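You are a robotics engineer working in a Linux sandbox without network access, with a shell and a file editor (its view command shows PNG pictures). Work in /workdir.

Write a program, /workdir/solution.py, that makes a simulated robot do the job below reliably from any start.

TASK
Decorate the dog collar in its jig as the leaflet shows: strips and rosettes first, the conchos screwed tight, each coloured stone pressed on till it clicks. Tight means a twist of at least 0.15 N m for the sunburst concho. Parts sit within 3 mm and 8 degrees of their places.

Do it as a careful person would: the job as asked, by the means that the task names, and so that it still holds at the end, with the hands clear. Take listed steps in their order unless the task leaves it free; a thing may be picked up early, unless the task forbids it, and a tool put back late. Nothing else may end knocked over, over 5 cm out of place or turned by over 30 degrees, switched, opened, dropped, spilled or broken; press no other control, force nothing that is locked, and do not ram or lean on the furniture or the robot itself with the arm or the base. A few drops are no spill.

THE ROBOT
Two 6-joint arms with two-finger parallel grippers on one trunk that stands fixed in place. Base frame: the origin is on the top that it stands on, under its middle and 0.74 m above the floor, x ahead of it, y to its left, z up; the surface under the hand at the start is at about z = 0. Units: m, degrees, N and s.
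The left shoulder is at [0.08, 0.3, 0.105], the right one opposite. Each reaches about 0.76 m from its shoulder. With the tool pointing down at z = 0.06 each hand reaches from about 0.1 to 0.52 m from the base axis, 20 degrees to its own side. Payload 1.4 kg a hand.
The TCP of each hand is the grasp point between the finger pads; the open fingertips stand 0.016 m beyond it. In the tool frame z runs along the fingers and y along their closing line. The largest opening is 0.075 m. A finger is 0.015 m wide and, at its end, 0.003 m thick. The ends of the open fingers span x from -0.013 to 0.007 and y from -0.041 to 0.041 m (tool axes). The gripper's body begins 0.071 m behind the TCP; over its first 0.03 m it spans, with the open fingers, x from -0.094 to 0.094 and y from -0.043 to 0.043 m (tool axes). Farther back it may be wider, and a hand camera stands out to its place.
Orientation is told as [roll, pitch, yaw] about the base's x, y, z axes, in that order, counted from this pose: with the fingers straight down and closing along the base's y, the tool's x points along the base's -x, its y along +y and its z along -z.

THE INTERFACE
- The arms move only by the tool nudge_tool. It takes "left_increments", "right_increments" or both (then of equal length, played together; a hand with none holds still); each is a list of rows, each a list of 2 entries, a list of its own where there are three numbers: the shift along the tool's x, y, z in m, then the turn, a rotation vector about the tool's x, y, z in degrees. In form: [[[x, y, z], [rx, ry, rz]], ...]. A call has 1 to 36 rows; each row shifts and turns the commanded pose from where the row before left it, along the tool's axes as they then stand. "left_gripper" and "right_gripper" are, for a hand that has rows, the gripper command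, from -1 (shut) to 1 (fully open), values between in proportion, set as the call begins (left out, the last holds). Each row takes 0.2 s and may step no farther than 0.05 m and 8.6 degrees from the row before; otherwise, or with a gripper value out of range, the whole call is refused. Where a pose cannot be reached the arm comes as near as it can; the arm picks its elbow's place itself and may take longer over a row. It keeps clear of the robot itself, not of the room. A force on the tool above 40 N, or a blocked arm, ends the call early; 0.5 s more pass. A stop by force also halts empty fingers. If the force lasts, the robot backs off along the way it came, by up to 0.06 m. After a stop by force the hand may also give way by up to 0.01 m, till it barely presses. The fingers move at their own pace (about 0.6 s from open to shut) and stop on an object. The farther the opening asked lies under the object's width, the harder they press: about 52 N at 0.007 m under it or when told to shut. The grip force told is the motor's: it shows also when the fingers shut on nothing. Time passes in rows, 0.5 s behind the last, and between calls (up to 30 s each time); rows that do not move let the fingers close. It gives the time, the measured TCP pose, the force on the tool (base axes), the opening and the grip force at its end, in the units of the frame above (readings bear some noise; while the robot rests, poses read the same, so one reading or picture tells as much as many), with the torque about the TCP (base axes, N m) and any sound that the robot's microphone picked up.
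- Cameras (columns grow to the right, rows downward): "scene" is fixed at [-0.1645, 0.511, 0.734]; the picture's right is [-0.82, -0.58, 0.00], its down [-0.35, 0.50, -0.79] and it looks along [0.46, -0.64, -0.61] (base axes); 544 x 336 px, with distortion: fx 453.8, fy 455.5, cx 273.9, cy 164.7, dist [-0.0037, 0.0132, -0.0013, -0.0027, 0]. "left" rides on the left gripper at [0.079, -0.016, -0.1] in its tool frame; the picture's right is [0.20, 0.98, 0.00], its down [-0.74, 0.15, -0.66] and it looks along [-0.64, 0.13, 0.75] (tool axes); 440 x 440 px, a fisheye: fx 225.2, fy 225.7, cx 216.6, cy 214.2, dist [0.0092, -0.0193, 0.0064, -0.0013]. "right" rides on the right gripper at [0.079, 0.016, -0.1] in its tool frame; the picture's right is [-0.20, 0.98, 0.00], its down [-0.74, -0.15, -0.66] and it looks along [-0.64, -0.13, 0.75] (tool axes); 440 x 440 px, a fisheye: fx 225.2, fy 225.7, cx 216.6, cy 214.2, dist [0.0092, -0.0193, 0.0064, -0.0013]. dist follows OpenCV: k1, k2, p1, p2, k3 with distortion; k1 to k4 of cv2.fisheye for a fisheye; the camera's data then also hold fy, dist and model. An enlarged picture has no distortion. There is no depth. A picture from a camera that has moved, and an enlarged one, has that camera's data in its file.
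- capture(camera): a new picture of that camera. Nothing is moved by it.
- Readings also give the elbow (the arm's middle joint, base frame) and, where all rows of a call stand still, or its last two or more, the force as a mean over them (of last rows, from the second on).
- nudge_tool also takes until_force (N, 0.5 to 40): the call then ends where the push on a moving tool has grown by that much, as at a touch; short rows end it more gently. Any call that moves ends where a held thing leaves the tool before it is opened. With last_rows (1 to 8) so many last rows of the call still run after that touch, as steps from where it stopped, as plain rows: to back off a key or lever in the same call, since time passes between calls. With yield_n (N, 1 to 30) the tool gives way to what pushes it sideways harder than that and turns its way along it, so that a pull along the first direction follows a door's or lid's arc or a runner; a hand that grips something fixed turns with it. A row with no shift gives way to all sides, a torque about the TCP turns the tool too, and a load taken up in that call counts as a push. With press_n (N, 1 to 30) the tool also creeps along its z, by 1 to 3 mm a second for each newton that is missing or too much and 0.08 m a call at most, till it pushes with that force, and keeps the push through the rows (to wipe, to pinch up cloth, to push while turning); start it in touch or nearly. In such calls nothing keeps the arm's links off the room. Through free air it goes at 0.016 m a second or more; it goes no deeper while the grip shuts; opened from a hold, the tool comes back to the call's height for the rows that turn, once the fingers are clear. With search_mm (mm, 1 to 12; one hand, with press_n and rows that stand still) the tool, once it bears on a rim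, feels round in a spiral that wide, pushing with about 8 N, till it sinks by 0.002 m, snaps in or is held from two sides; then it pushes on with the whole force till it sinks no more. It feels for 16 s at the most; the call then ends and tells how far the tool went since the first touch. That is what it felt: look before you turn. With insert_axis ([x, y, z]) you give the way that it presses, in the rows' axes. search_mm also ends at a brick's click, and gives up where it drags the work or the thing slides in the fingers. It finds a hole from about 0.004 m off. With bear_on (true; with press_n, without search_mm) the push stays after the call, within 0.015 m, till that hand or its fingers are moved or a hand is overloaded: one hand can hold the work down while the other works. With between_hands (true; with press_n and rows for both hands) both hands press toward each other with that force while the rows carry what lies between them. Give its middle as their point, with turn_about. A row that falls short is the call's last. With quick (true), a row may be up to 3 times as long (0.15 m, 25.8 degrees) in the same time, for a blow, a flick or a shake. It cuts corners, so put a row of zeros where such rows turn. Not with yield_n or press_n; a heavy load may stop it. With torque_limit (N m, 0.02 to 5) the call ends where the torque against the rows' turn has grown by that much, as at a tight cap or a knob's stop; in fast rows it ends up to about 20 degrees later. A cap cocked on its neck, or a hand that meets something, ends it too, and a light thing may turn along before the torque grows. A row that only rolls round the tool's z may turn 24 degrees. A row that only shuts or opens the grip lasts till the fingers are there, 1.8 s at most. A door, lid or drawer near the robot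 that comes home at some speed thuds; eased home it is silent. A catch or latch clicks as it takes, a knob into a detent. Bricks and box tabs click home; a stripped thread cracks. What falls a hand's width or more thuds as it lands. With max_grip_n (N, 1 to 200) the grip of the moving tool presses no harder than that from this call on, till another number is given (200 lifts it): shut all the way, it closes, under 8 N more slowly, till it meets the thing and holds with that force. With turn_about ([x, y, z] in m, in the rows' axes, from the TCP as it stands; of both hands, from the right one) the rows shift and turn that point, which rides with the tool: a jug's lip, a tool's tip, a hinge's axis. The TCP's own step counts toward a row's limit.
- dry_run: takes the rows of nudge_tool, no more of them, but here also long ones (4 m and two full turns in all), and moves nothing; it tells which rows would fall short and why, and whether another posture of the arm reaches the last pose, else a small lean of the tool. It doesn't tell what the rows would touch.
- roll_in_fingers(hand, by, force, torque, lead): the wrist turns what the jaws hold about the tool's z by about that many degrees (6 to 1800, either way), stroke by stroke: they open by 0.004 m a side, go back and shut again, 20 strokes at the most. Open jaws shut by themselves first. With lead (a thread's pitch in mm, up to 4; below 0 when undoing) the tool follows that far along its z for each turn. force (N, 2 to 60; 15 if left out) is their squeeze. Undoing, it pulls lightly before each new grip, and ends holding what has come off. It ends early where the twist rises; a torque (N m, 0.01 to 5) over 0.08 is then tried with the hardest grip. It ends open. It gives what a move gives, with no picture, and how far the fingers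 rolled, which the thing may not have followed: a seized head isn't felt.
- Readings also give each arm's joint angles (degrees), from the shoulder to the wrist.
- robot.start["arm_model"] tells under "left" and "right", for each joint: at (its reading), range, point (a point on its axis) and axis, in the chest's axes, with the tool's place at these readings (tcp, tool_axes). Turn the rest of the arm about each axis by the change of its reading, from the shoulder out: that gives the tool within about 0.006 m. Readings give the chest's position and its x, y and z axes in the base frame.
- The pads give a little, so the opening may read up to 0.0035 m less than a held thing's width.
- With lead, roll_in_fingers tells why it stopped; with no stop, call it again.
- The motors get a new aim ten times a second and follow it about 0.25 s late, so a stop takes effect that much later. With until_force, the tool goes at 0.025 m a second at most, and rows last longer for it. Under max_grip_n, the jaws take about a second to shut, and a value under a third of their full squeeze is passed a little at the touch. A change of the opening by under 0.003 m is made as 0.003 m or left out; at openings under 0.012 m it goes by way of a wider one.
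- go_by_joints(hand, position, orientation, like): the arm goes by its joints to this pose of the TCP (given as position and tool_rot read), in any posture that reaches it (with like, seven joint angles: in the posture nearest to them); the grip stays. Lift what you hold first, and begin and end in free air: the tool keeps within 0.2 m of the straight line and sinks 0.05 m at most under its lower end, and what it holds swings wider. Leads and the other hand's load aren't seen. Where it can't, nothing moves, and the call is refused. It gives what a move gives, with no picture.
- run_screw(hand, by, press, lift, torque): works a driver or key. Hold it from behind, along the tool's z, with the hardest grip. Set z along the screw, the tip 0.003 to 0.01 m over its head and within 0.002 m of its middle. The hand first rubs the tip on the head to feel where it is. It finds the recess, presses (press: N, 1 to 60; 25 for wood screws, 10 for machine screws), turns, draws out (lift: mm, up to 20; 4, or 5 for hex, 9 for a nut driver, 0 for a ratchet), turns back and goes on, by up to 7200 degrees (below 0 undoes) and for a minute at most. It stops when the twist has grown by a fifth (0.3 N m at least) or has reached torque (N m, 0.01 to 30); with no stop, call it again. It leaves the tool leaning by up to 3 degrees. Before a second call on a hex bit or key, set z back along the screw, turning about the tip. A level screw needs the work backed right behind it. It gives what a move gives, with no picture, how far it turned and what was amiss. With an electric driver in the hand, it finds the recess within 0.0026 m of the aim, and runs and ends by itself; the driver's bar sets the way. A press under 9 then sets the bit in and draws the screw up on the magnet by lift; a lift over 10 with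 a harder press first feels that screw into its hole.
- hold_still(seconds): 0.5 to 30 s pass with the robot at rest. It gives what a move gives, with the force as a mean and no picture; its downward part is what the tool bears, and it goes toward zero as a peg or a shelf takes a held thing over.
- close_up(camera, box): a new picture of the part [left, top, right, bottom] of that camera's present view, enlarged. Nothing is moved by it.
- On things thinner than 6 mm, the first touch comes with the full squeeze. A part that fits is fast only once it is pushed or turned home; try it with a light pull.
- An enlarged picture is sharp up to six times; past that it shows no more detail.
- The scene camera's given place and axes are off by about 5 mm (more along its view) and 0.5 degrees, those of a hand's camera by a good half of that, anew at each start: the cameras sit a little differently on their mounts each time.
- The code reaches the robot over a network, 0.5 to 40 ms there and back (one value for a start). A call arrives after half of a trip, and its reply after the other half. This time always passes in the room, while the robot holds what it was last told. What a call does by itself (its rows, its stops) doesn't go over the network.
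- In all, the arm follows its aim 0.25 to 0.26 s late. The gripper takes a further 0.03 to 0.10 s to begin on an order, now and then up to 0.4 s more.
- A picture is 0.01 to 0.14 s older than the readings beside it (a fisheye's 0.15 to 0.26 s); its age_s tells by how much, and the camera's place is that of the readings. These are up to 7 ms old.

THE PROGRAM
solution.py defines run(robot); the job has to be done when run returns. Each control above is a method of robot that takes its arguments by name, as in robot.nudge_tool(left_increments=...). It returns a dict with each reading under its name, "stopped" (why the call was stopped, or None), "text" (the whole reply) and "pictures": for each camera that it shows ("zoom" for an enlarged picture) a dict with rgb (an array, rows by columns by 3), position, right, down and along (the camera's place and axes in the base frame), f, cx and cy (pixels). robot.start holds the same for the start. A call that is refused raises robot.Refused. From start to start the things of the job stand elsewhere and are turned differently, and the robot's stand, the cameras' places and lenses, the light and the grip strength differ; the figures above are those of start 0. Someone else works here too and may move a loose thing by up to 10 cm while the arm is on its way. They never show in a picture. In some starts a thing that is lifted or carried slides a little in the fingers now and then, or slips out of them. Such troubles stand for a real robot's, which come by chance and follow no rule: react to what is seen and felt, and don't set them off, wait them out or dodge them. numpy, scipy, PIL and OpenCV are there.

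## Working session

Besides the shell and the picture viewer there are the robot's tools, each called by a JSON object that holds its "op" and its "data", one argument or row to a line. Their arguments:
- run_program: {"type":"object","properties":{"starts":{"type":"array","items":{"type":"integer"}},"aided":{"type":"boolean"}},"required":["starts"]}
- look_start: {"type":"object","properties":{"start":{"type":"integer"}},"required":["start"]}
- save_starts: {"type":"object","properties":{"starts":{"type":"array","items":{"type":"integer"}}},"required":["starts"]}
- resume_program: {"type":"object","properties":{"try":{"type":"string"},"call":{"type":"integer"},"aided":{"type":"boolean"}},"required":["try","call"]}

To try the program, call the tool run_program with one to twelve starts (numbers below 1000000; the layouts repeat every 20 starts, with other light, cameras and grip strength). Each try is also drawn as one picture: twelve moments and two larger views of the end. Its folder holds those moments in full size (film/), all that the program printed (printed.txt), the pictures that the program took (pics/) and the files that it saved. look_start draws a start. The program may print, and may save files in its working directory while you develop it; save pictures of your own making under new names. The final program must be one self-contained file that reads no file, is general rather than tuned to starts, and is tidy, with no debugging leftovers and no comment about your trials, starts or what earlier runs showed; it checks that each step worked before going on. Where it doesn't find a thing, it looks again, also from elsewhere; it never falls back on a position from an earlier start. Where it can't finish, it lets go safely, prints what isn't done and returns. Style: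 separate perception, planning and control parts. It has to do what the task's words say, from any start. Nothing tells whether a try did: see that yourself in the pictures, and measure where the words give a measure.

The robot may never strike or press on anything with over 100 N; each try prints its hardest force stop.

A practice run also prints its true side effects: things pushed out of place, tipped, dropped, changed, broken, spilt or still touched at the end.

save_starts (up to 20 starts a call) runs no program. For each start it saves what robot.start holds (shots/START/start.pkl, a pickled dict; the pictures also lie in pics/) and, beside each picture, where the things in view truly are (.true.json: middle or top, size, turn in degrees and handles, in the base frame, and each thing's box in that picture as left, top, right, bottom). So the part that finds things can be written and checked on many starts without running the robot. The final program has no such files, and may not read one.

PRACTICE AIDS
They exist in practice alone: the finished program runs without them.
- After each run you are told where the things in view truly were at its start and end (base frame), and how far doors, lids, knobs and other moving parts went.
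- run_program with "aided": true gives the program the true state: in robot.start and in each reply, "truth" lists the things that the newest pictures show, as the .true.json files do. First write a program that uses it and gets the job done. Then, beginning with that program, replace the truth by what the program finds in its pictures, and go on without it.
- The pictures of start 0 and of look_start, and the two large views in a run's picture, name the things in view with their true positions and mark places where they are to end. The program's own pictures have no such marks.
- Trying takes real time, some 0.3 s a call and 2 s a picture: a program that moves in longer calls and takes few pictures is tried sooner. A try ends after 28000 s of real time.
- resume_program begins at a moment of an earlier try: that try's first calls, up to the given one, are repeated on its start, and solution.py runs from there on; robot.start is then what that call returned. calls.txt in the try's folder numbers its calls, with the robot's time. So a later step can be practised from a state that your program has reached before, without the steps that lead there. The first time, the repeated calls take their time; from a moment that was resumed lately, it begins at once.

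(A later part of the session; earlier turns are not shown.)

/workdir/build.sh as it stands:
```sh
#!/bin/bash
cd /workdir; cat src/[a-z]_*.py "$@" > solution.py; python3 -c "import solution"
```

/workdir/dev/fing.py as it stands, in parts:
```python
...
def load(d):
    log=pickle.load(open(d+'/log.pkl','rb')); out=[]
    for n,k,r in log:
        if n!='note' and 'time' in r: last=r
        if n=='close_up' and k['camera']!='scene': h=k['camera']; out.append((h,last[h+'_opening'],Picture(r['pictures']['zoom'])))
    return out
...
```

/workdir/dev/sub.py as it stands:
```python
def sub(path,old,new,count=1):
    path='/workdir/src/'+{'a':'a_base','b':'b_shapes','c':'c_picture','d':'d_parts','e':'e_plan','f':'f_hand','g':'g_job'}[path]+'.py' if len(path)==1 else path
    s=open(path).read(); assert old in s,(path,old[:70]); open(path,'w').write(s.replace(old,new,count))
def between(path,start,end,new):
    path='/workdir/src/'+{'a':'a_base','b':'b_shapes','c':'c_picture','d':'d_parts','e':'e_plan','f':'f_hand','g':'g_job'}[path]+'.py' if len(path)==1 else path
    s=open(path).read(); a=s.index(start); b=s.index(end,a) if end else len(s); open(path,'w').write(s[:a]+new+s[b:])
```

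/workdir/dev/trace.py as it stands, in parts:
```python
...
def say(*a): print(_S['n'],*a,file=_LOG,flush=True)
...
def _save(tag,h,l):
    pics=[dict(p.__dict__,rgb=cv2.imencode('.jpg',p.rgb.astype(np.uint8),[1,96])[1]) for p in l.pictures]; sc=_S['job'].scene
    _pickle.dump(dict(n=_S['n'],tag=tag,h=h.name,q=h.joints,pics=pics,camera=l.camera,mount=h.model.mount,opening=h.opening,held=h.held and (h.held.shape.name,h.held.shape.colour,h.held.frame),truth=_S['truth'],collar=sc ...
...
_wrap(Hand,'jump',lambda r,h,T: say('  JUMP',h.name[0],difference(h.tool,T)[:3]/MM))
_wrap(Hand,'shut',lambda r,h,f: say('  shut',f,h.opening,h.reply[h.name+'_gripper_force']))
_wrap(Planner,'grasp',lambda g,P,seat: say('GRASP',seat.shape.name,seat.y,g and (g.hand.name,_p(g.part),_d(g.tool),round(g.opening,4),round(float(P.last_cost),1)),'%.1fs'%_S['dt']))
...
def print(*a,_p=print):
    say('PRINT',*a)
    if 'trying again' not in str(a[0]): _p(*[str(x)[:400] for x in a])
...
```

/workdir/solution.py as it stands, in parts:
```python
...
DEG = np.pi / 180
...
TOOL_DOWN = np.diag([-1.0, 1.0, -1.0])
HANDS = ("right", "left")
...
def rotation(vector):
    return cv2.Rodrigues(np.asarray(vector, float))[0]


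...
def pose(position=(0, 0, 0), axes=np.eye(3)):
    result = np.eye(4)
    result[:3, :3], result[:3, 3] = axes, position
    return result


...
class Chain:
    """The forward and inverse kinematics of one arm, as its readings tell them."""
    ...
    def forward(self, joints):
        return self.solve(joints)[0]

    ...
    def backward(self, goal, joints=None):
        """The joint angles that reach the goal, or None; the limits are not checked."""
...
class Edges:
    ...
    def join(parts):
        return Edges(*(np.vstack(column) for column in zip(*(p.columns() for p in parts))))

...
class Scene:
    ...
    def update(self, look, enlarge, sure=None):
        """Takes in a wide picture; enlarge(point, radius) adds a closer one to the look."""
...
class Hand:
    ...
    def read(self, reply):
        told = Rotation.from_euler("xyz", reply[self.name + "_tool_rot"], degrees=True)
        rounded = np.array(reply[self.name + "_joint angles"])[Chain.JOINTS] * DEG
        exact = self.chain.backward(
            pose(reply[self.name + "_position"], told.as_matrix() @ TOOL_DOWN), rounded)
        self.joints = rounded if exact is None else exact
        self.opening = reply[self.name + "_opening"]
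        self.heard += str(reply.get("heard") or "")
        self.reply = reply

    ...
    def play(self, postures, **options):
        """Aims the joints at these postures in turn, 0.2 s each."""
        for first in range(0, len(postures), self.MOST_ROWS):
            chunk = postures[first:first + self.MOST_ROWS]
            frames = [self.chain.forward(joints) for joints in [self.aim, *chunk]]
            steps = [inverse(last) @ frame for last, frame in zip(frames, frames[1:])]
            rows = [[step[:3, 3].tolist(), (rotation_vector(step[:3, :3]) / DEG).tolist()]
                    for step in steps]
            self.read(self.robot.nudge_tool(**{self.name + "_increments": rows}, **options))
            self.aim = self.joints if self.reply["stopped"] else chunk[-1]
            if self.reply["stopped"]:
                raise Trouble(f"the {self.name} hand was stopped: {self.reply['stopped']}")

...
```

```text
During handling of the above exception, another exception occurred:

Traceback (most recent call last):
  File "solution.py", line 2382, in run
    except Exception: print(_tb.format_exc()[-1200:]); say(_tb.format_exc())
                      ~~~~~^^^^^^^^^^^^^^^^^^^^^^^^^^
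  File "solution.py", line 2373, in print
    say('PRINT',*a)
    ~~~^^^^^^^^^^^^
  File "solution.py", line 2324, in say
    def say(*a): print(_S['n'],*a,file=_LOG,flush=True)
                 ~~~~~^^^^^^^^^^^^^^^^^^^^^^^^^^^^^^^^^
TypeError: print() got an unexpected keyword argument 'file'

start 63: the program crashed; ended at 1 s after 1 calls; force stops 0; side effects: none; picture: runs/020_start63/film.png
truly, at the start (base frame, m): leather overlay strip middle [0.334, 0.009, 0.018], turned -89.0 degrees; leather overlay strip middle [0.337, -0.335, 0.018], turned -82.0 degrees; leather rosette middle [0.275, -0.075, 0.018], turned -90.0 degrees; leather rosette middle [0.275, -0.365, 0.018], turned -90.0 degrees; leather rosette middle [0.275, 0.045, 0.018], turned -90.0 degrees; sunburst concho middle [0.395, -0.036, 0.005], turned -111.0 degrees; sunburst concho middle [0.306, -0.461, 0.005], turned 116.0 degrees; sunburst concho middle [0.381, -0.226, 0.005], turned 68.0 degrees; stone stud middle [0.134, -0.032, 0.006], turned -23.0 degrees; stone stud middle [0.306, -0.134, 0.014], turned 160.0 degrees; stone stud middle [0.266, -0.234, 0.014], turned -159.0 degrees; stone stud middle [0.412, 0.076, 0.006], turned 159.0 degrees; stone stud middle [0.303, -0.249, 0.014], turned 28.0 degrees; stone stud middle [0.398, -0.097, 0.006], turned 107.0 degrees; knurled pommel nut middle [0.315, 0.255, 0.011], turned 90.0 degrees; steel butt ring middle [0.32, 0.33, 0.005], turned -90.0 degrees
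truly, at the end (base frame, m): leather overlay strip middle [0.334, 0.009, 0.018], turned -89.0 degrees; leather overlay strip middle [0.337, -0.335, 0.018], turned -82.0 degrees; leather rosette middle [0.275, -0.075, 0.018], turned -90.0 degrees; leather rosette middle [0.275, -0.365, 0.018], turned -90.0 degrees; leather rosette middle [0.275, 0.045, 0.018], turned -90.0 degrees; sunburst concho middle [0.395, -0.036, 0.005], turned -111.0 degrees; sunburst concho middle [0.306, -0.461, 0.005], turned 116.0 degrees; sunburst concho middle [0.381, -0.226, 0.005], turned 68.0 degrees; stone stud middle [0.134, -0.032, 0.006], turned -23.0 degrees; stone stud middle [0.306, -0.134, 0.014], turned 160.0 degrees; stone stud middle [0.266, -0.234, 0.014], turned -159.0 degrees; stone stud middle [0.412, 0.076, 0.006], turned 159.0 degrees; stone stud middle [0.303, -0.249, 0.014], turned 28.0 degrees; stone stud middle [0.398, -0.097, 0.006], turned 107.0 degrees; knurled pommel nut middle [0.315, 0.255, 0.011], turned 90.0 degrees; steel butt ring middle [0.32, 0.33, 0.005], turned -90.0 degrees
Traceback (most recent call last):
  File "solution.py", line 2381, in run
    try: _run(_Rec(robot))
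         ~~~~^^^^^^^^^^^^^
  File "solution.py", line 2311, in run
    job.work()
    ~~~~~~~~^^
  File "solution.py", line 2283, in work
    self.survey()
    ~~~~~~~~~~~^^
  File "solution.py", line 2338, in new
    t=_time.time(); r=old(*a,**k); _S['dt']=_time.time()-t; after(r,*a,**k); return r
                      ~~~^^^^^^^^
  File "solution.py", line 1981, in survey
    hand.jump(shifted(hand.tool, [-0.03, 0, 0]))
    ~~~~~~~~~^^^^^^^^^^^^^^^^^^^^^^^^^^^^^^^^^^^
  File "solution.py", line 2338, in new
    t=_time.time(); r=old(*a,**k); _S['dt']=_time.time()-t; after(r,*a,**k); return r
                                                            ~~~~~^^^^^^^^^^
  File "solution.py", line 2353, in <lambda>
    _wrap(Hand,'jump',lambda r,h,T: say('  JUMP',h.name[0],difference(h.tool,T)[:3]/MM))
                                    ~~~^^^^^^^^^^^^^^^^^^^^^^^^^^^^^^^^^^^^^^^^^^^^^^^^
  File "solution.py", line 2324, in say
    def say(*a): print(_S['n'],*a,file=_LOG,flush=True)
                 ~~~~~^^^^^^^^^^^^^^^^^^^^^^^^^^^^^^^^^
TypeError: print() got an unexpected keyword argument 'file'

During handling of the above exception, another exception occurred:

Traceback (most recent call last):
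  File "solution.py", line 2382, in run
    except Exception: print(_tb.format_exc()[-1200:]); say(_tb.format_exc())
                      ~~~~~^^^^^^^^^^^^^^^^^^^^^^^^^^
  File "solution.py", line 2373, in print
    say('PRINT',*a)
    ~~~^^^^^^^^^^^^
  File "solution.py", line 2324, in say
    def say(*a): print(_S['n'],*a,file=_LOG,flush=True)
                 ~~~~~^^^^^^^^^^^^^^^^^^^^^^^^^^^^^^^^^
TypeError: print() got an unexpected keyword argument 'file'

start 65: the program crashed; ended at 2 s after 1 calls; force stops 0; side effects: none; picture: runs/020_start65/film.png
truly, at the start (base frame, m): leather overlay strip middle [0.335, -0.035, 0.018], turned -90.0 degrees; leather overlay strip middle [0.325, -0.384, 0.018], turned -85.0 degrees; leather rosette middle [0.275, -0.125, 0.018], turned -90.0 degrees; leather rosette middle [0.275, -0.415, 0.018], turned -90.0 degrees; leather rosette middle [0.275, -0.005, 0.018], turned -90.0 degrees; sunburst concho middle [0.318, -0.18, 0.013], turned 116.0 degrees; sunburst concho middle [0.248, -0.473, 0.005], turned -84.0 degrees; sunburst concho middle [0.406, -0.281, 0.005], turned 155.0 degrees; stone stud middle [0.281, -0.233, 0.014], turned -134.0 degrees; stone stud middle [0.369, -0.206, 0.01], turned 28.0 degrees; stone stud middle [0.406, -0.215, 0.006], turned -4.0 degrees; stone stud middle [0.241, -0.245, 0.006], turned -144.0 degrees; stone stud middle [0.413, -0.113, 0.006], turned -177.0 degrees; stone stud middle [0.357, -0.485, 0.006], turned 59.0 degrees; steel butt ring middle [0.32, 0.28, 0.005], turned -90.0 degrees; knurled pommel nut middle [0.315, 0.205, 0.011], turned 90.0 degrees
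truly, at the end (base frame, m): leather overlay strip middle [0.335, -0.035, 0.018], turned -90.0 degrees; leather overlay strip middle [0.325, -0.384, 0.018], turned -85.0 degrees; leather rosette middle [0.275, -0.125, 0.018], turned -90.0 degrees; leather rosette middle [0.275, -0.415, 0.018], turned -90.0 degrees; leather rosette middle [0.275, -0.005, 0.018], turned -90.0 degrees; sunburst concho middle [0.318, -0.18, 0.013], turned 116.0 degrees; sunburst concho middle [0.248, -0.473, 0.005], turned -84.0 degrees; sunburst concho middle [0.406, -0.281, 0.005], turned 155.0 degrees; stone stud middle [0.281, -0.233, 0.014], turned -134.0 degrees; stone stud middle [0.369, -0.206, 0.01], turned 28.0 degrees; stone stud middle [0.406, -0.215, 0.006], turned -4.0 degrees; stone stud middle [0.241, -0.245, 0.006], turned -144.0 degrees; stone stud middle [0.413, -0.113, 0.006], turned -177.0 degrees; stone stud middle [0.357, -0.485, 0.006], turned 59.0 degrees; steel butt ring middle [0.32, 0.28, 0.005], turned -90.0 degrees; knurled pommel nut middle [0.315, 0.205, 0.011], turned 90.0 degrees
Traceback (most recent call last):
  File "solution.py", line 2381, in run
    try: _run(_Rec(robot))
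         ~~~~^^^^^^^^^^^^^
  File "solution.py", line 2311, in run
    job.work()
    ~~~~~~~~^^
  File "solution.py", line 2283, in work
    self.survey()
    ~~~~~~~~~~~^^
  File "solution.py", line 2338, in new
    t=_time.time(); r=old(*a,**k); _S['dt']=_time.time()-t; after(r,*a,**k); return r
                      ~~~^^^^^^^^
  File "solution.py", line 1981, in survey
    hand.jump(shifted(hand.tool, [-0.03, 0, 0]))
    ~~~~~~~~~^^^^^^^^^^^^^^^^^^^^^^^^^^^^^^^^^^^
  File "solution.py", line 2338, in new
    t=_time.time(); r=old(*a,**k); _S['dt']=_time.time()-t; after(r,*a,**k); return r
                                                            ~~~~~^^^^^^^^^^
  File "solution.py", line 2353, in <lambda>
    _wrap(Hand,'jump',lambda r,h,T: say('  JUMP',h.name[0],difference(h.tool,T)[:3]/MM))
                                    ~~~^^^^^^^^^^^^^^^^^^^^^^^^^^^^^^^^^^^^^^^^^^^^^^^^
  File "solution.py", line 2324, in say
    def say(*a): print(_S['n'],*a,file=_LOG,flush=True)
                 ~~~~~^^^^^^^^^^^^^^^^^^^^^^^^^^^^^^^^^
TypeError: print() got an unexpected keyword argument 'file'

During handling of the above exception, another exception occurred:

Traceback (most recent call last):
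  File "solution.py", line 2382, in run
    except Exception: print(_tb.format_exc()[-1200:]); say(_tb.format_exc())
                      ~~~~~^^^^^^^^^^^^^^^^^^^^^^^^^^
  File "solution.py", line 2373, in print
    say('PRINT',*a)
    ~~~^^^^^^^^^^^^
  File "solution.py", line 2324, in say
    def say(*a): print(_S['n'],*a,file=_LOG,flush=True)
                 ~~~~~^^^^^^^^^^^^^^^^^^^^^^^^^^^^^^^^^
TypeError: print() got an unexpected keyword argument 'file'

start 66: the program crashed; ended at 2 s after 1 calls; force stops 0; side effects: none; picture: runs/020_start66/film.png
truly, at the start (base frame, m): leather overlay strip middle [0.375, 0.209, 0.018], turned -86.0 degrees; leather overlay strip middle [0.357, -0.07, 0.01], turned -99.0 degrees; leather rosette middle [0.325, 0.125, 0.018], turned -90.0 degrees; leather rosette middle [0.325, -0.165, 0.018], turned -90.0 degrees; leather rosette middle [0.325, 0.245, 0.018], turned -90.0 degrees; sunburst concho middle [0.431, 0.223, 0.005], turned -69.0 degrees; sunburst concho middle [0.292, -0.091, 0.01], turned 27.0 degrees; sunburst concho middle [0.359, -0.235, 0.005], turned -131.0 degrees; stone stud middle [0.433, -0.09, 0.006], turned 35.0 degrees; stone stud middle [0.395, 0.038, 0.014], turned -136.0 degrees; stone stud middle [0.284, 0.079, 0.006], turned -84.0 degrees; stone stud middle [0.408, -0.281, 0.006], turned -11.0 degrees; stone stud middle [0.376, 0.096, 0.014], turned -102.0 degrees; stone stud middle [0.452, -0.026, 0.006], turned 7.0 degrees; knurled pommel nut middle [0.365, 0.455, 0.011], turned 90.0 degrees; leather handle ring middle [0.29, 0.475, 0.007], turned -90.0 degrees
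truly, at the end (base frame, m): leather overlay strip middle [0.375, 0.209, 0.018], turned -86.0 degrees; leather overlay strip middle [0.357, -0.07, 0.01], turned -99.0 degrees; leather rosette middle [0.325, 0.125, 0.018], turned -90.0 degrees; leather rosette middle [0.325, -0.165, 0.018], turned -90.0 degrees; leather rosette middle [0.325, 0.245, 0.018], turned -90.0 degrees; sunburst concho middle [0.431, 0.223, 0.005], turned -69.0 degrees; sunburst concho middle [0.292, -0.091, 0.01], turned 27.0 degrees; sunburst concho middle [0.359, -0.235, 0.005], turned -131.0 degrees; stone stud middle [0.433, -0.09, 0.006], turned 35.0 degrees; stone stud middle [0.395, 0.038, 0.014], turned -136.0 degrees; stone stud middle [0.284, 0.079, 0.006], turned -84.0 degrees; stone stud middle [0.408, -0.281, 0.006], turned -11.0 degrees; stone stud middle [0.376, 0.096, 0.014], turned -102.0 degrees; stone stud middle [0.452, -0.026, 0.006], turned 7.0 degrees; knurled pommel nut middle [0.365, 0.455, 0.011], turned 90.0 degrees; leather handle ring middle [0.29, 0.475, 0.007], turned -90.0 degrees
Traceback (most recent call last):
  File "solution.py", line 2381, in run
    try: _run(_Rec(robot))
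         ~~~~^^^^^^^^^^^^^
  File "solution.py", line 2311, in run
    job.work()
    ~~~~~~~~^^
  File "solution.py", line 2283, in work
    self.survey()
    ~~~~~~~~~~~^^
  File "solution.py", line 2338, in new
    t=_time.time(); r=old(*a,**k); _S['dt']=_time.time()-t; after(r,*a,**k); return r
                      ~~~^^^^^^^^
  File "solution.py", line 1981, in survey
    hand.jump(shifted(hand.tool, [-0.03, 0, 0]))
    ~~~~~~~~~^^^^^^^^^^^^^^^^^^^^^^^^^^^^^^^^^^^
  File "solution.py", line 2338, in new
    t=_time.time(); r=old(*a,**k); _S['dt']=_time.time()-t; after(r,*a,**k); return r
                                                            ~~~~~^^^^^^^^^^
  File "solution.py", line 2353, in <lambda>
    _wrap(Hand,'jump',lambda r,h,T: say('  JUMP',h.name[0],difference(h.tool,T)[:3]/MM))
                                    ~~~^^^^^^^^^^^^^^^^^^^^^^^^^^^^^^^^^^^^^^^^^^^^^^^^
  File "solution.py", line 2324, in say
    def say(*a): print(_S['n'],*a,file=_LOG,flush=True)
                 ~~~~~^^^^^^^^^^^^^^^^^^^^^^^^^^^^^^^^^
TypeError: print() got an unexpected keyword argument 'file'

During handling of the above exception, another exception occurred:

Traceback (most recent call last):
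  File "solution.py", line 2382, in run
    except Exception: print(_tb.format_exc()[-1200:]); say(_tb.format_exc())
                      ~~~~~^^^^^^^^^^^^^^^^^^^^^^^^^^
  File "solution.py", line 2373, in print
    say('PRINT',*a)
    ~~~^^^^^^^^^^^^
  File "solution.py", line 2324, in say
    def say(*a): print(_S['n'],*a,file=_LOG,flush=True)
                 ~~~~~^^^^^^^^^^^^^^^^^^^^^^^^^^^^^^^^^
TypeError: print() got an unexpected keyword argument 'file'

start 74: the program crashed; ended at 1 s after 1 calls; force stops 0; side effects: none; picture: runs/020_start74/film.png
truly, at the start (base frame, m): leather overlay strip middle [0.385, 0.115, 0.018], turned -90.0 degrees; leather overlay strip middle [0.349, -0.149, 0.01], turned -84.0 degrees; leather rosette middle [0.325, 0.025, 0.018], turned -90.0 degrees; leather rosette middle [0.325, -0.265, 0.018], turned -90.0 degrees; leather rosette middle [0.325, 0.145, 0.018], turned -90.0 degrees; sunburst concho middle [0.334, -0.318, 0.009], turned -118.0 degrees; sunburst concho middle [0.436, -0.208, 0.005], turned 48.0 degrees; stone stud middle [0.405, -0.389, 0.006], turned -86.0 degrees; stone stud middle [0.286, -0.185, 0.006], turned -161.0 degrees; stone stud middle [0.447, -0.117, 0.006], turned -177.0 degrees; stone stud middle [0.442, -0.013, 0.006], turned 130.0 degrees; stone stud middle [0.462, 0.08, 0.006], turned -101.0 degrees; stone stud middle [0.405, 0.193, 0.01], turned 123.0 degrees; knurled pommel nut middle [0.365, 0.355, 0.011], turned 90.0 degrees; leather handle ring middle [0.29, 0.375, 0.007], turned -90.0 degrees; steel butt ring middle [0.37, 0.43, 0.005], turned -90.0 degrees
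truly, at the end (base frame, m): leather overlay strip middle [0.385, 0.115, 0.018], turned -90.0 degrees; leather overlay strip middle [0.349, -0.149, 0.01], turned -84.0 degrees; leather rosette middle [0.325, 0.025, 0.018], turned -90.0 degrees; leather rosette middle [0.325, -0.265, 0.018], turned -90.0 degrees; leather rosette middle [0.325, 0.145, 0.018], turned -90.0 degrees; sunburst concho middle [0.334, -0.318, 0.009], turned -118.0 degrees; sunburst concho middle [0.436, -0.208, 0.005], turned 48.0 degrees; stone stud middle [0.405, -0.389, 0.006], turned -86.0 degrees; stone stud middle [0.286, -0.185, 0.006], turned -161.0 degrees; stone stud middle [0.447, -0.117, 0.006], turned -177.0 degrees; stone stud middle [0.442, -0.013, 0.006], turned 130.0 degrees; stone stud middle [0.462, 0.08, 0.006], turned -101.0 degrees; stone stud middle [0.405, 0.193, 0.01], turned 123.0 degrees; knurled pommel nut middle [0.365, 0.355, 0.011], turned 90.0 degrees; leather handle ring middle [0.29, 0.375, 0.007], turned -90.0 degrees; steel butt ring middle [0.37, 0.43, 0.005], turned -90.0 degrees
Traceback (most recent call last):
  File "solution.py", line 2381, in run
    try: _run(_Rec(robot))
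         ~~~~^^^^^^^^^^^^^
  File "solution.py", line 2311, in run
    job.work()
    ~~~~~~~~^^
  File "solution.py", line 2283, in work
    self.survey()
    ~~~~~~~~~~~^^
  File "solution.py", line 2338, in new
    t=_time.time(); r=old(*a,**k); _S['dt']=_time.time()-t; after(r,*a,**k); return r
                      ~~~^^^^^^^^
  File "solution.py", line 1981, in survey
    hand.jump(shifted(hand.tool, [-0.03, 0, 0]))
    ~~~~~~~~~^^^^^^^^^^^^^^^^^^^^^^^^^^^^^^^^^^^
  File "solution.py", line 2338, in new
    t=_time.time(); r=old(*a,**k); _S['dt']=_time.time()-t; after(r,*a,**k); return r
                                                            ~~~~~^^^^^^^^^^
  File "solution.py", line 2353, in <lambda>
    _wrap(Hand,'jump',lambda r,h,T: say('  JUMP',h.name[0],difference(h.tool,T)[:3]/MM))
                                    ~~~^^^^^^^^^^^^^^^^^^^^^^^^^^^^^^^^^^^^^^^^^^^^^^^^
  File "solution.py", line 2324, in say
    def say(*a): print(_S['n'],*a,file=_LOG,flush=True)
                 ~~~~~^^^^^^^^^^^^^^^^^^^^^^^^^^^^^^^^^
TypeError: print() got an unexpected keyword argument 'file'

During handling of the above exception, another exception occurred:

Traceback (most recent call last):
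  File "solution.py", line 2382, in run
    except Exception: print(_tb.format_exc()[-1200:]); say(_tb.format_exc())
                      ~~~~~^^^^^^^^^^^^^^^^^^^^^^^^^^
  File "solution.py", line 2373, in print
    say('PRINT',*a)
    ~~~^^^^^^^^^^^^
  File "solution.py", line 2324, in say
    def say(*a): print(_S['n'],*a,file=_LOG,flush=True)
                 ~~~~~^^^^^^^^^^^^^^^^^^^^^^^^^^^^^^^^^
TypeError: print() got an unexpected keyword argument 'file'

start 79: the program crashed; ended at 1 s after 1 calls; force stops 0; side effects: none; picture: runs/020_start79/film.png
truly, at the start (base frame, m): leather overlay strip middle [0.385, 0.015, 0.018], turned -90.0 degrees; leather overlay strip middle [0.375, -0.28, 0.015], turned -94.0 degrees; leather rosette middle [0.325, -0.075, 0.018], turned -90.0 degrees; leather rosette middle [0.325, -0.365, 0.018], turned -90.0 degrees; leather rosette middle [0.325, 0.045, 0.018], turned -90.0 degrees; sunburst concho middle [0.296, 0.159, 0.005], turned 105.0 degrees; sunburst concho middle [0.457, -0.33, 0.005], turned 109.0 degrees; sunburst concho middle [0.301, -0.187, 0.013], turned -120.0 degrees; stone stud middle [0.494, -0.407, 0.006], turned 44.0 degrees; stone stud middle [0.431, -0.126, 0.006], turned 59.0 degrees; stone stud middle [0.328, -0.446, 0.006], turned 23.0 degrees; stone stud middle [0.466, -0.176, 0.006], turned -98.0 degrees; stone stud middle [0.409, 0.109, 0.006], turned 106.0 degrees; stone stud middle [0.46, -0.074, 0.006], turned -168.0 degrees; knurled pommel nut middle [0.365, 0.255, 0.011], turned 90.0 degrees; steel butt ring middle [0.37, 0.33, 0.005], turned -90.0 degrees
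truly, at the end (base frame, m): leather overlay strip middle [0.385, 0.015, 0.018], turned -90.0 degrees; leather overlay strip middle [0.375, -0.28, 0.015], turned -94.0 degrees; leather rosette middle [0.325, -0.075, 0.018], turned -90.0 degrees; leather rosette middle [0.325, -0.365, 0.018], turned -90.0 degrees; leather rosette middle [0.325, 0.045, 0.018], turned -90.0 degrees; sunburst concho middle [0.296, 0.159, 0.005], turned 105.0 degrees; sunburst concho middle [0.457, -0.33, 0.005], turned 109.0 degrees; sunburst concho middle [0.301, -0.187, 0.013], turned -120.0 degrees; stone stud middle [0.494, -0.407, 0.006], turned 44.0 degrees; stone stud middle [0.431, -0.126, 0.006], turned 59.0 degrees; stone stud middle [0.328, -0.446, 0.006], turned 23.0 degrees; stone stud middle [0.466, -0.176, 0.006], turned -98.0 degrees; stone stud middle [0.409, 0.109, 0.006], turned 106.0 degrees; stone stud middle [0.46, -0.074, 0.006], turned -168.0 degrees; knurled pommel nut middle [0.365, 0.255, 0.011], turned 90.0 degrees; steel butt ring middle [0.37, 0.33, 0.005], turned -90.0 degrees
Traceback (most recent call last):
  File "solution.py", line 2381, in run
    try: _run(_Rec(robot))
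         ~~~~^^^^^^^^^^^^^
  File "solution.py", line 2311, in run
    job.work()
    ~~~~~~~~^^
  File "solution.py", line 2283, in work
    self.survey()
    ~~~~~~~~~~~^^
  File "solution.py", line 2338, in new
    t=_time.time(); r=old(*a,**k); _S['dt']=_time.time()-t; after(r,*a,**k); return r
                      ~~~^^^^^^^^
  File "solution.py", line 1981, in survey
    hand.jump(shifted(hand.tool, [-0.03, 0, 0]))
    ~~~~~~~~~^^^^^^^^^^^^^^^^^^^^^^^^^^^^^^^^^^^
  File "solution.py", line 2338, in new
    t=_time.time(); r=old(*a,**k); _S['dt']=_time.time()-t; after(r,*a,**k); return r
                                                            ~~~~~^^^^^^^^^^
  File "solution.py", line 2353, in <lambda>
    _wrap(Hand,'jump',lambda r,h,T: say('  JUMP',h.name[0],difference(h.tool,T)[:3]/MM))
                                    ~~~^^^^^^^^^^^^^^^^^^^^^^^^^^^^^^^^^^^^^^^^^^^^^^^^
  File "solution.py", line 2324, in say
    def say(*a): print(_S['n'],*a,file=_LOG,flush=True)
                 ~~~~~^^^^^^^^^^^^^^^^^^^^^^^^^^^^^^^^^
TypeError: print() got an unexpected keyword argument 'file'

During handling of the above exception, another exception occurred:

Traceback (most recent call last):
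  File "solution.py", line 2382, in run
    except Exception: print(_tb.format_exc()[-1200:]); say(_tb.format_exc())
                      ~~~~~^^^^^^^^^^^^^^^^^^^^^^^^^^
  File "solution.py", line 2373, in print
    say('PRINT',*a)
    ~~~^^^^^^^^^^^^
  File "solution.py", line 2324, in say
    def say(*a): print(_S['n'],*a,file=_LOG,flush=True)
                 ~~~~~^^^^^^^^^^^^^^^^^^^^^^^^^^^^^^^^^
TypeError: print() got an unexpected keyword argument 'file'

start 72: the program crashed; ended at 1 s after 1 calls; force stops 0; side effects: none; picture: runs/020_start72/film.png
truly, at the start (base frame, m): leather overlay strip middle [0.381, 0.141, 0.017], turned -93.0 degrees; leather overlay strip middle [0.38, -0.13, 0.015], turned -93.0 degrees; leather rosette middle [0.325, 0.075, 0.018], turned -90.0 degrees; leather rosette middle [0.325, -0.215, 0.018], turned -90.0 degrees; leather rosette middle [0.325, 0.195, 0.018], turned -90.0 degrees; sunburst concho middle [0.306, 0.275, 0.005], turned -4.0 degrees; sunburst concho middle [0.337, -0.025, 0.013], turned -113.0 degrees; sunburst concho middle [0.324, -0.107, 0.013], turned -84.0 degrees; stone stud middle [0.438, 0.072, 0.006], turned 9.0 degrees; stone stud middle [0.371, 0.306, 0.006], turned -36.0 degrees; stone stud middle [0.31, -0.351, 0.006], turned 124.0 degrees; stone stud middle [0.439, -0.119, 0.006], turned 81.0 degrees; stone stud middle [0.43, -0.015, 0.006], turned 49.0 degrees; stone stud middle [0.188, -0.322, 0.006], turned -121.0 degrees; knurled pommel nut middle [0.365, 0.405, 0.011], turned 90.0 degrees; leather handle ring middle [0.29, 0.425, 0.007], turned -90.0 degrees
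truly, at the end (base frame, m): leather overlay strip middle [0.381, 0.141, 0.017], turned -93.0 degrees; leather overlay strip middle [0.38, -0.13, 0.015], turned -93.0 degrees; leather rosette middle [0.325, 0.075, 0.018], turned -90.0 degrees; leather rosette middle [0.325, -0.215, 0.018], turned -90.0 degrees; leather rosette middle [0.325, 0.195, 0.018], turned -90.0 degrees; sunburst concho middle [0.306, 0.275, 0.005], turned -4.0 degrees; sunburst concho middle [0.337, -0.025, 0.013], turned -113.0 degrees; sunburst concho middle [0.324, -0.107, 0.013], turned -84.0 degrees; stone stud middle [0.438, 0.072, 0.006], turned 9.0 degrees; stone stud middle [0.371, 0.306, 0.006], turned -36.0 degrees; stone stud middle [0.31, -0.351, 0.006], turned 124.0 degrees; stone stud middle [0.439, -0.119, 0.006], turned 81.0 degrees; stone stud middle [0.43, -0.015, 0.006], turned 49.0 degrees; stone stud middle [0.188, -0.322, 0.006], turned -121.0 degrees; knurled pommel nut middle [0.365, 0.405, 0.011], turned 90.0 degrees; leather handle ring middle [0.29, 0.425, 0.007], turned -90.0 degrees
Traceback (most recent call last):
  File "solution.py", line 2381, in run
    try: _run(_Rec(robot))
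         ~~~~^^^^^^^^^^^^^
  File "solution.py", line 2311, in run
    job.work()
    ~~~~~~~~^^
  File "solution.py", line 2283, in work
    self.survey()
    ~~~~~~~~~~~^^
  File "solution.py", line 2338, in new
    t=_time.time(); r=old(*a,**k); _S['dt']=_time.time()-t; after(r,*a,**k); return r
                      ~~~^^^^^^^^
  File "solution.py", line 1981, in survey
    hand.jump(shifted(hand.tool, [-0.03, 0, 0]))
    ~~~~~~~~~^^^^^^^^^^^^^^^^^^^^^^^^^^^^^^^^^^^
  File "solution.py", line 2338, in new
    t=_time.time(); r=old(*a,**k); _S['dt']=_time.time()-t; after(r,*a,**k); return r
                                                            ~~~~~^^^^^^^^^^
  File "solution.py", line 2353, in <lambda>
    _wrap(Hand,'jump',lambda r,h,T: say('  JUMP',h.name[0],difference(h.tool,T)[:3]/MM))
                                    ~~~^^^^^^^^^^^^^^^^^^^^^^^^^^^^^^^^^^^^^^^^^^^^^^^^
  File "solution.py", line 2324, in say
    def say(*a): print(_S['n'],*a,file=_LOG,flush=True)
                 ~~~~~^^^^^^^^^^^^^^^^^^^^^^^^^^^^^^^^^
TypeError: print() got an unexpected keyword argument 'file'

During handling of the above exception, another exception occurred:

Traceback (most recent call last):
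  File "solution.py", line 2382, in run
    except Exception: print(_tb.format_exc()[-1200:]); say(_tb.format_exc())
                      ~~~~~^^^^^^^^^^^^^^^^^^^^^^^^^^
  File "solution.py", line 2373, in print
    say('PRINT',*a)
    ~~~^^^^^^^^^^^^
  File "solution.py", line 2324, in say
    def say(*a): print(_S['n'],*a,file=_LOG,flush=True)
                 ~~~~~^^^^^^^^^^^^^^^^^^^^^^^^^^^^^^^^^
TypeError: print() got an unexpected keyword argument 'file'

start 68: the program crashed; ended at 1 s after 1 calls; force stops 0; side effects: none; picture: runs/020_start68/film.png
truly, at the start (base frame, m): leather overlay strip middle [0.337, 0.062, 0.018], turned -86.0 degrees; leather overlay strip middle [0.337, -0.283, 0.018], turned -87.0 degrees; leather rosette middle [0.275, -0.025, 0.018], turned -90.0 degrees; leather rosette middle [0.275, -0.315, 0.018], turned -90.0 degrees; leather rosette middle [0.275, 0.095, 0.018], turned -90.0 degrees; sunburst concho middle [0.137, 0.187, 0.005], turned -102.0 degrees; sunburst concho middle [0.398, -0.281, 0.005], turned 53.0 degrees; sunburst concho middle [0.295, -0.43, 0.005], turned -9.0 degrees; stone stud middle [0.407, -0.067, 0.006], turned 59.0 degrees; stone stud middle [0.392, -0.126, 0.006], turned -86.0 degrees; stone stud middle [0.296, -0.188, 0.014], turned 171.0 degrees; stone stud middle [0.315, -0.11, 0.014], turned -177.0 degrees; stone stud middle [0.404, 0.016, 0.006], turned -138.0 degrees; stone stud middle [0.236, -0.118, 0.006], turned 113.0 degrees; knurled pommel nut middle [0.315, 0.305, 0.011], turned 90.0 degrees; steel butt ring middle [0.32, 0.38, 0.005], turned -90.0 degrees
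truly, at the end (base frame, m): leather overlay strip middle [0.337, 0.062, 0.018], turned -86.0 degrees; leather overlay strip middle [0.337, -0.283, 0.018], turned -87.0 degrees; leather rosette middle [0.275, -0.025, 0.018], turned -90.0 degrees; leather rosette middle [0.275, -0.315, 0.018], turned -90.0 degrees; leather rosette middle [0.275, 0.095, 0.018], turned -90.0 degrees; sunburst concho middle [0.137, 0.187, 0.005], turned -102.0 degrees; sunburst concho middle [0.398, -0.281, 0.005], turned 53.0 degrees; sunburst concho middle [0.295, -0.43, 0.005], turned -9.0 degrees; stone stud middle [0.407, -0.067, 0.006], turned 59.0 degrees; stone stud middle [0.392, -0.126, 0.006], turned -86.0 degrees; stone stud middle [0.296, -0.188, 0.014], turned 171.0 degrees; stone stud middle [0.315, -0.11, 0.014], turned -177.0 degrees; stone stud middle [0.404, 0.016, 0.006], turned -138.0 degrees; stone stud middle [0.236, -0.118, 0.006], turned 113.0 degrees; knurled pommel nut middle [0.315, 0.305, 0.011], turned 90.0 degrees; steel butt ring middle [0.32, 0.38, 0.005], turned -90.0 degrees
Traceback (most recent call last):
  File "solution.py", line 2381, in run
    try: _run(_Rec(robot))
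         ~~~~^^^^^^^^^^^^^
  File "solution.py", line 2311, in run
    job.work()
    ~~~~~~~~^^
  File "solution.py", line 2283, in work
    self.survey()
    ~~~~~~~~~~~^^
  File "solution.py", line 2338, in new
    t=_time.time(); r=old(*a,**k); _S['dt']=_time.time()-t; after(r,*a,**k); return r
                      ~~~^^^^^^^^
  File "solution.py", line 1981, in survey
    hand.jump(shifted(hand.tool, [-0.03, 0, 0]))
    ~~~~~~~~~^^^^^^^^^^^^^^^^^^^^^^^^^^^^^^^^^^^
  File "solution.py", line 2338, in new
    t=_time.time(); r=old(*a,**k); _S['dt']=_time.time()-t; after(r,*a,**k); return r
                                                            ~~~~~^^^^^^^^^^
  File "solution.py", line 2353, in <lambda>
    _wrap(Hand,'jump',lambda r,h,T: say('  JUMP',h.name[0],difference(h.tool,T)[:3]/MM))
                                    ~~~^^^^^^^^^^^^^^^^^^^^^^^^^^^^^^^^^^^^^^^^^^^^^^^^
  File "solution.py", line 2324, in say
    def say(*a): print(_S['n'],*a,file=_LOG,flush=True)
                 ~~~~~^^^^^^^^^^^^^^^^^^^^^^^^^^^^^^^^^
TypeError: print() got an unexpected keyword argument 'file'

During handling of the above exception, another exception occurred:

Traceback (most recent call last):
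  File "solution.py", line 2382, in run
    except Exception: print(_tb.format_exc()[-1200:]); say(_tb.format_exc())
                      ~~~~~^^^^^^^^^^^^^^^^^^^^^^^^^^
  File "solution.py", line 2373, in print
    say('PRINT',*a)
    ~~~^^^^^^^^^^^^
  File "solution.py", line 2324, in say
    def say(*a): print(_S['n'],*a,file=_LOG,flush=True)
                 ~~~~~^^^^^^^^^^^^^^^^^^^^^^^^^^^^^^^^^
TypeError: print() got an unexpected keyword argument 'file'
```

```bash
cd /workdir/dev && python3 - <<'EOF'
from sub import *
T='/workdir/dev/trace.py'
sub(T,"def say(*a): print(_S['n'],*a,file=_LOG,flush=True)","def say(*a): _LOG.write(' '.join(map(str,(_S['n'],)+a))+'\\n'); _LOG.flush()")
sub(T,"print(_tb.format_exc()[-1200:]); say(_tb.format_exc())","print('CRASH',_tb.format_exc()[-250:]); say(_tb.format_exc())")
EOF
cat > smoke.py <<'EOF'
"""Runs solution.py against a stand-in robot: exact kinematics, perception replaced by an oracle."""
import sys,os,pickle,runpy,numpy as np,time
os.makedirs('/tmp/smoke',exist_ok=True); os.chdir('/tmp/smoke')
G={}; exec(compile(open('/workdir/solution.py').read(),'solution.py','exec'),G); globals().update({k:v for k,v in G.items() if k[0]!='_' and k!='print'})
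start=pickle.load(open('/workdir/shots/%s/start.pkl'%(sys.argv[1] if len(sys.argv)>1 else 0),'rb'))
class Robot:
    class Refused(Exception): pass
    def __init__(s):
        s.start=start; s.r=dict(start); s.ch={h:Chain(start,h) for h in HANDS}; s.n=0
        s.q={h:np.array(start[h+'_joint angles'])[Chain.JOINTS]*DEG for h in HANDS}; s.T={h:s.ch[h].forward(s.q[h]) for h in HANDS}
    def reply(s,h=None):
        s.n+=1
        if s.n>int(os.environ.get('N',60)): raise SystemExit('smoke ok')
        if h:
            q=s.ch[h].backward(s.T[h],s.q[h]); s.q[h]=s.q[h] if q is None else q; a=np.zeros(7); a[Chain.JOINTS]=s.q[h]/DEG
            s.r[h+'_joint angles']=a.tolist(); s.r[h+'_position']=s.T[h][:3,3].tolist(); s.r[h+'_tool_rot']=Rotation.from_matrix(s.T[h][:3,:3]@TOOL_DOWN).as_euler('xyz',degrees=True).tolist()
        return dict(s.r,stopped=None,text='',pictures=dict(start['pictures'],zoom=dict(start['pictures']['left'],model=None,dist=None)))
    def go_by_joints(s,hand,position,orientation,like=None):
        s.T[hand]=pose(position,Rotation.from_euler('xyz',orientation,degrees=True).as_matrix()@TOOL_DOWN); return s.reply(hand)
    def nudge_tool(s,**k):
        h='left' if 'left_increments' in k else 'right'; assert 1<=len(k[h+'_increments'])<=36
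        for t,r in k[h+'_increments']:
            assert np.linalg.norm(t)<=.05 and (np.linalg.norm(r)<=8.6 or np.linalg.norm(r[:2])<1e-3),(t,r)
            s.T[h]=s.T[h]@pose(t,rotation(np.array(r)*DEG))
        if h+'_gripper' in k: s.r[h+'_opening']=(k[h+'_gripper']+1)/2*.075
        return s.reply(h)
    def capture(s,camera): return s.reply()
    def close_up(s,camera,box): return s.reply()
G['run'](Robot())
EOF
cd .. && ./build.sh dev/trace.py && N=40 python3 dev/smoke.py 0 2>&1 | tail -5 | cut -c1-300; tail -3 /tmp/smoke/verbose.txt | cut -c1-200
```

```text
smoke ok
35   look l FAIL
38   travel l 3 [ 35.0 240.0 150.0] [ 0 -3  0] err [ 0.0  0.0 -0.0]
39   look l FAIL
```

```bash
cd /workdir; ls; ls runs | tail -15; wc src/*; cat build.sh
```

```text
build.sh
dev
looks.pkl
mont.py
pics
runs
shots
solution.py
src
start0
truth20.txt
verbose.txt
017_start58
017_start59
018_start0
019_start60
019_start61
020_start62
020_start63
020_start65
020_start66
020_start68
020_start72
020_start74
020_start79
020_start80
020_start81
   223    957   8294 src/a_base.py
   415   2466  19788 src/b_shapes.py
   357   2004  17670 src/c_picture.py
   376   2282  19129 src/d_parts.py
   347   2201  17939 src/e_plan.py
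   211   1036  10034 src/f_hand.py
   388   1825  17400 src/g_job.py
  2317  12771 110254 total
#!/bin/bash
cd /workdir; cat src/[a-z]_*.py "$@" > solution.py; python3 -c "import solution"
```

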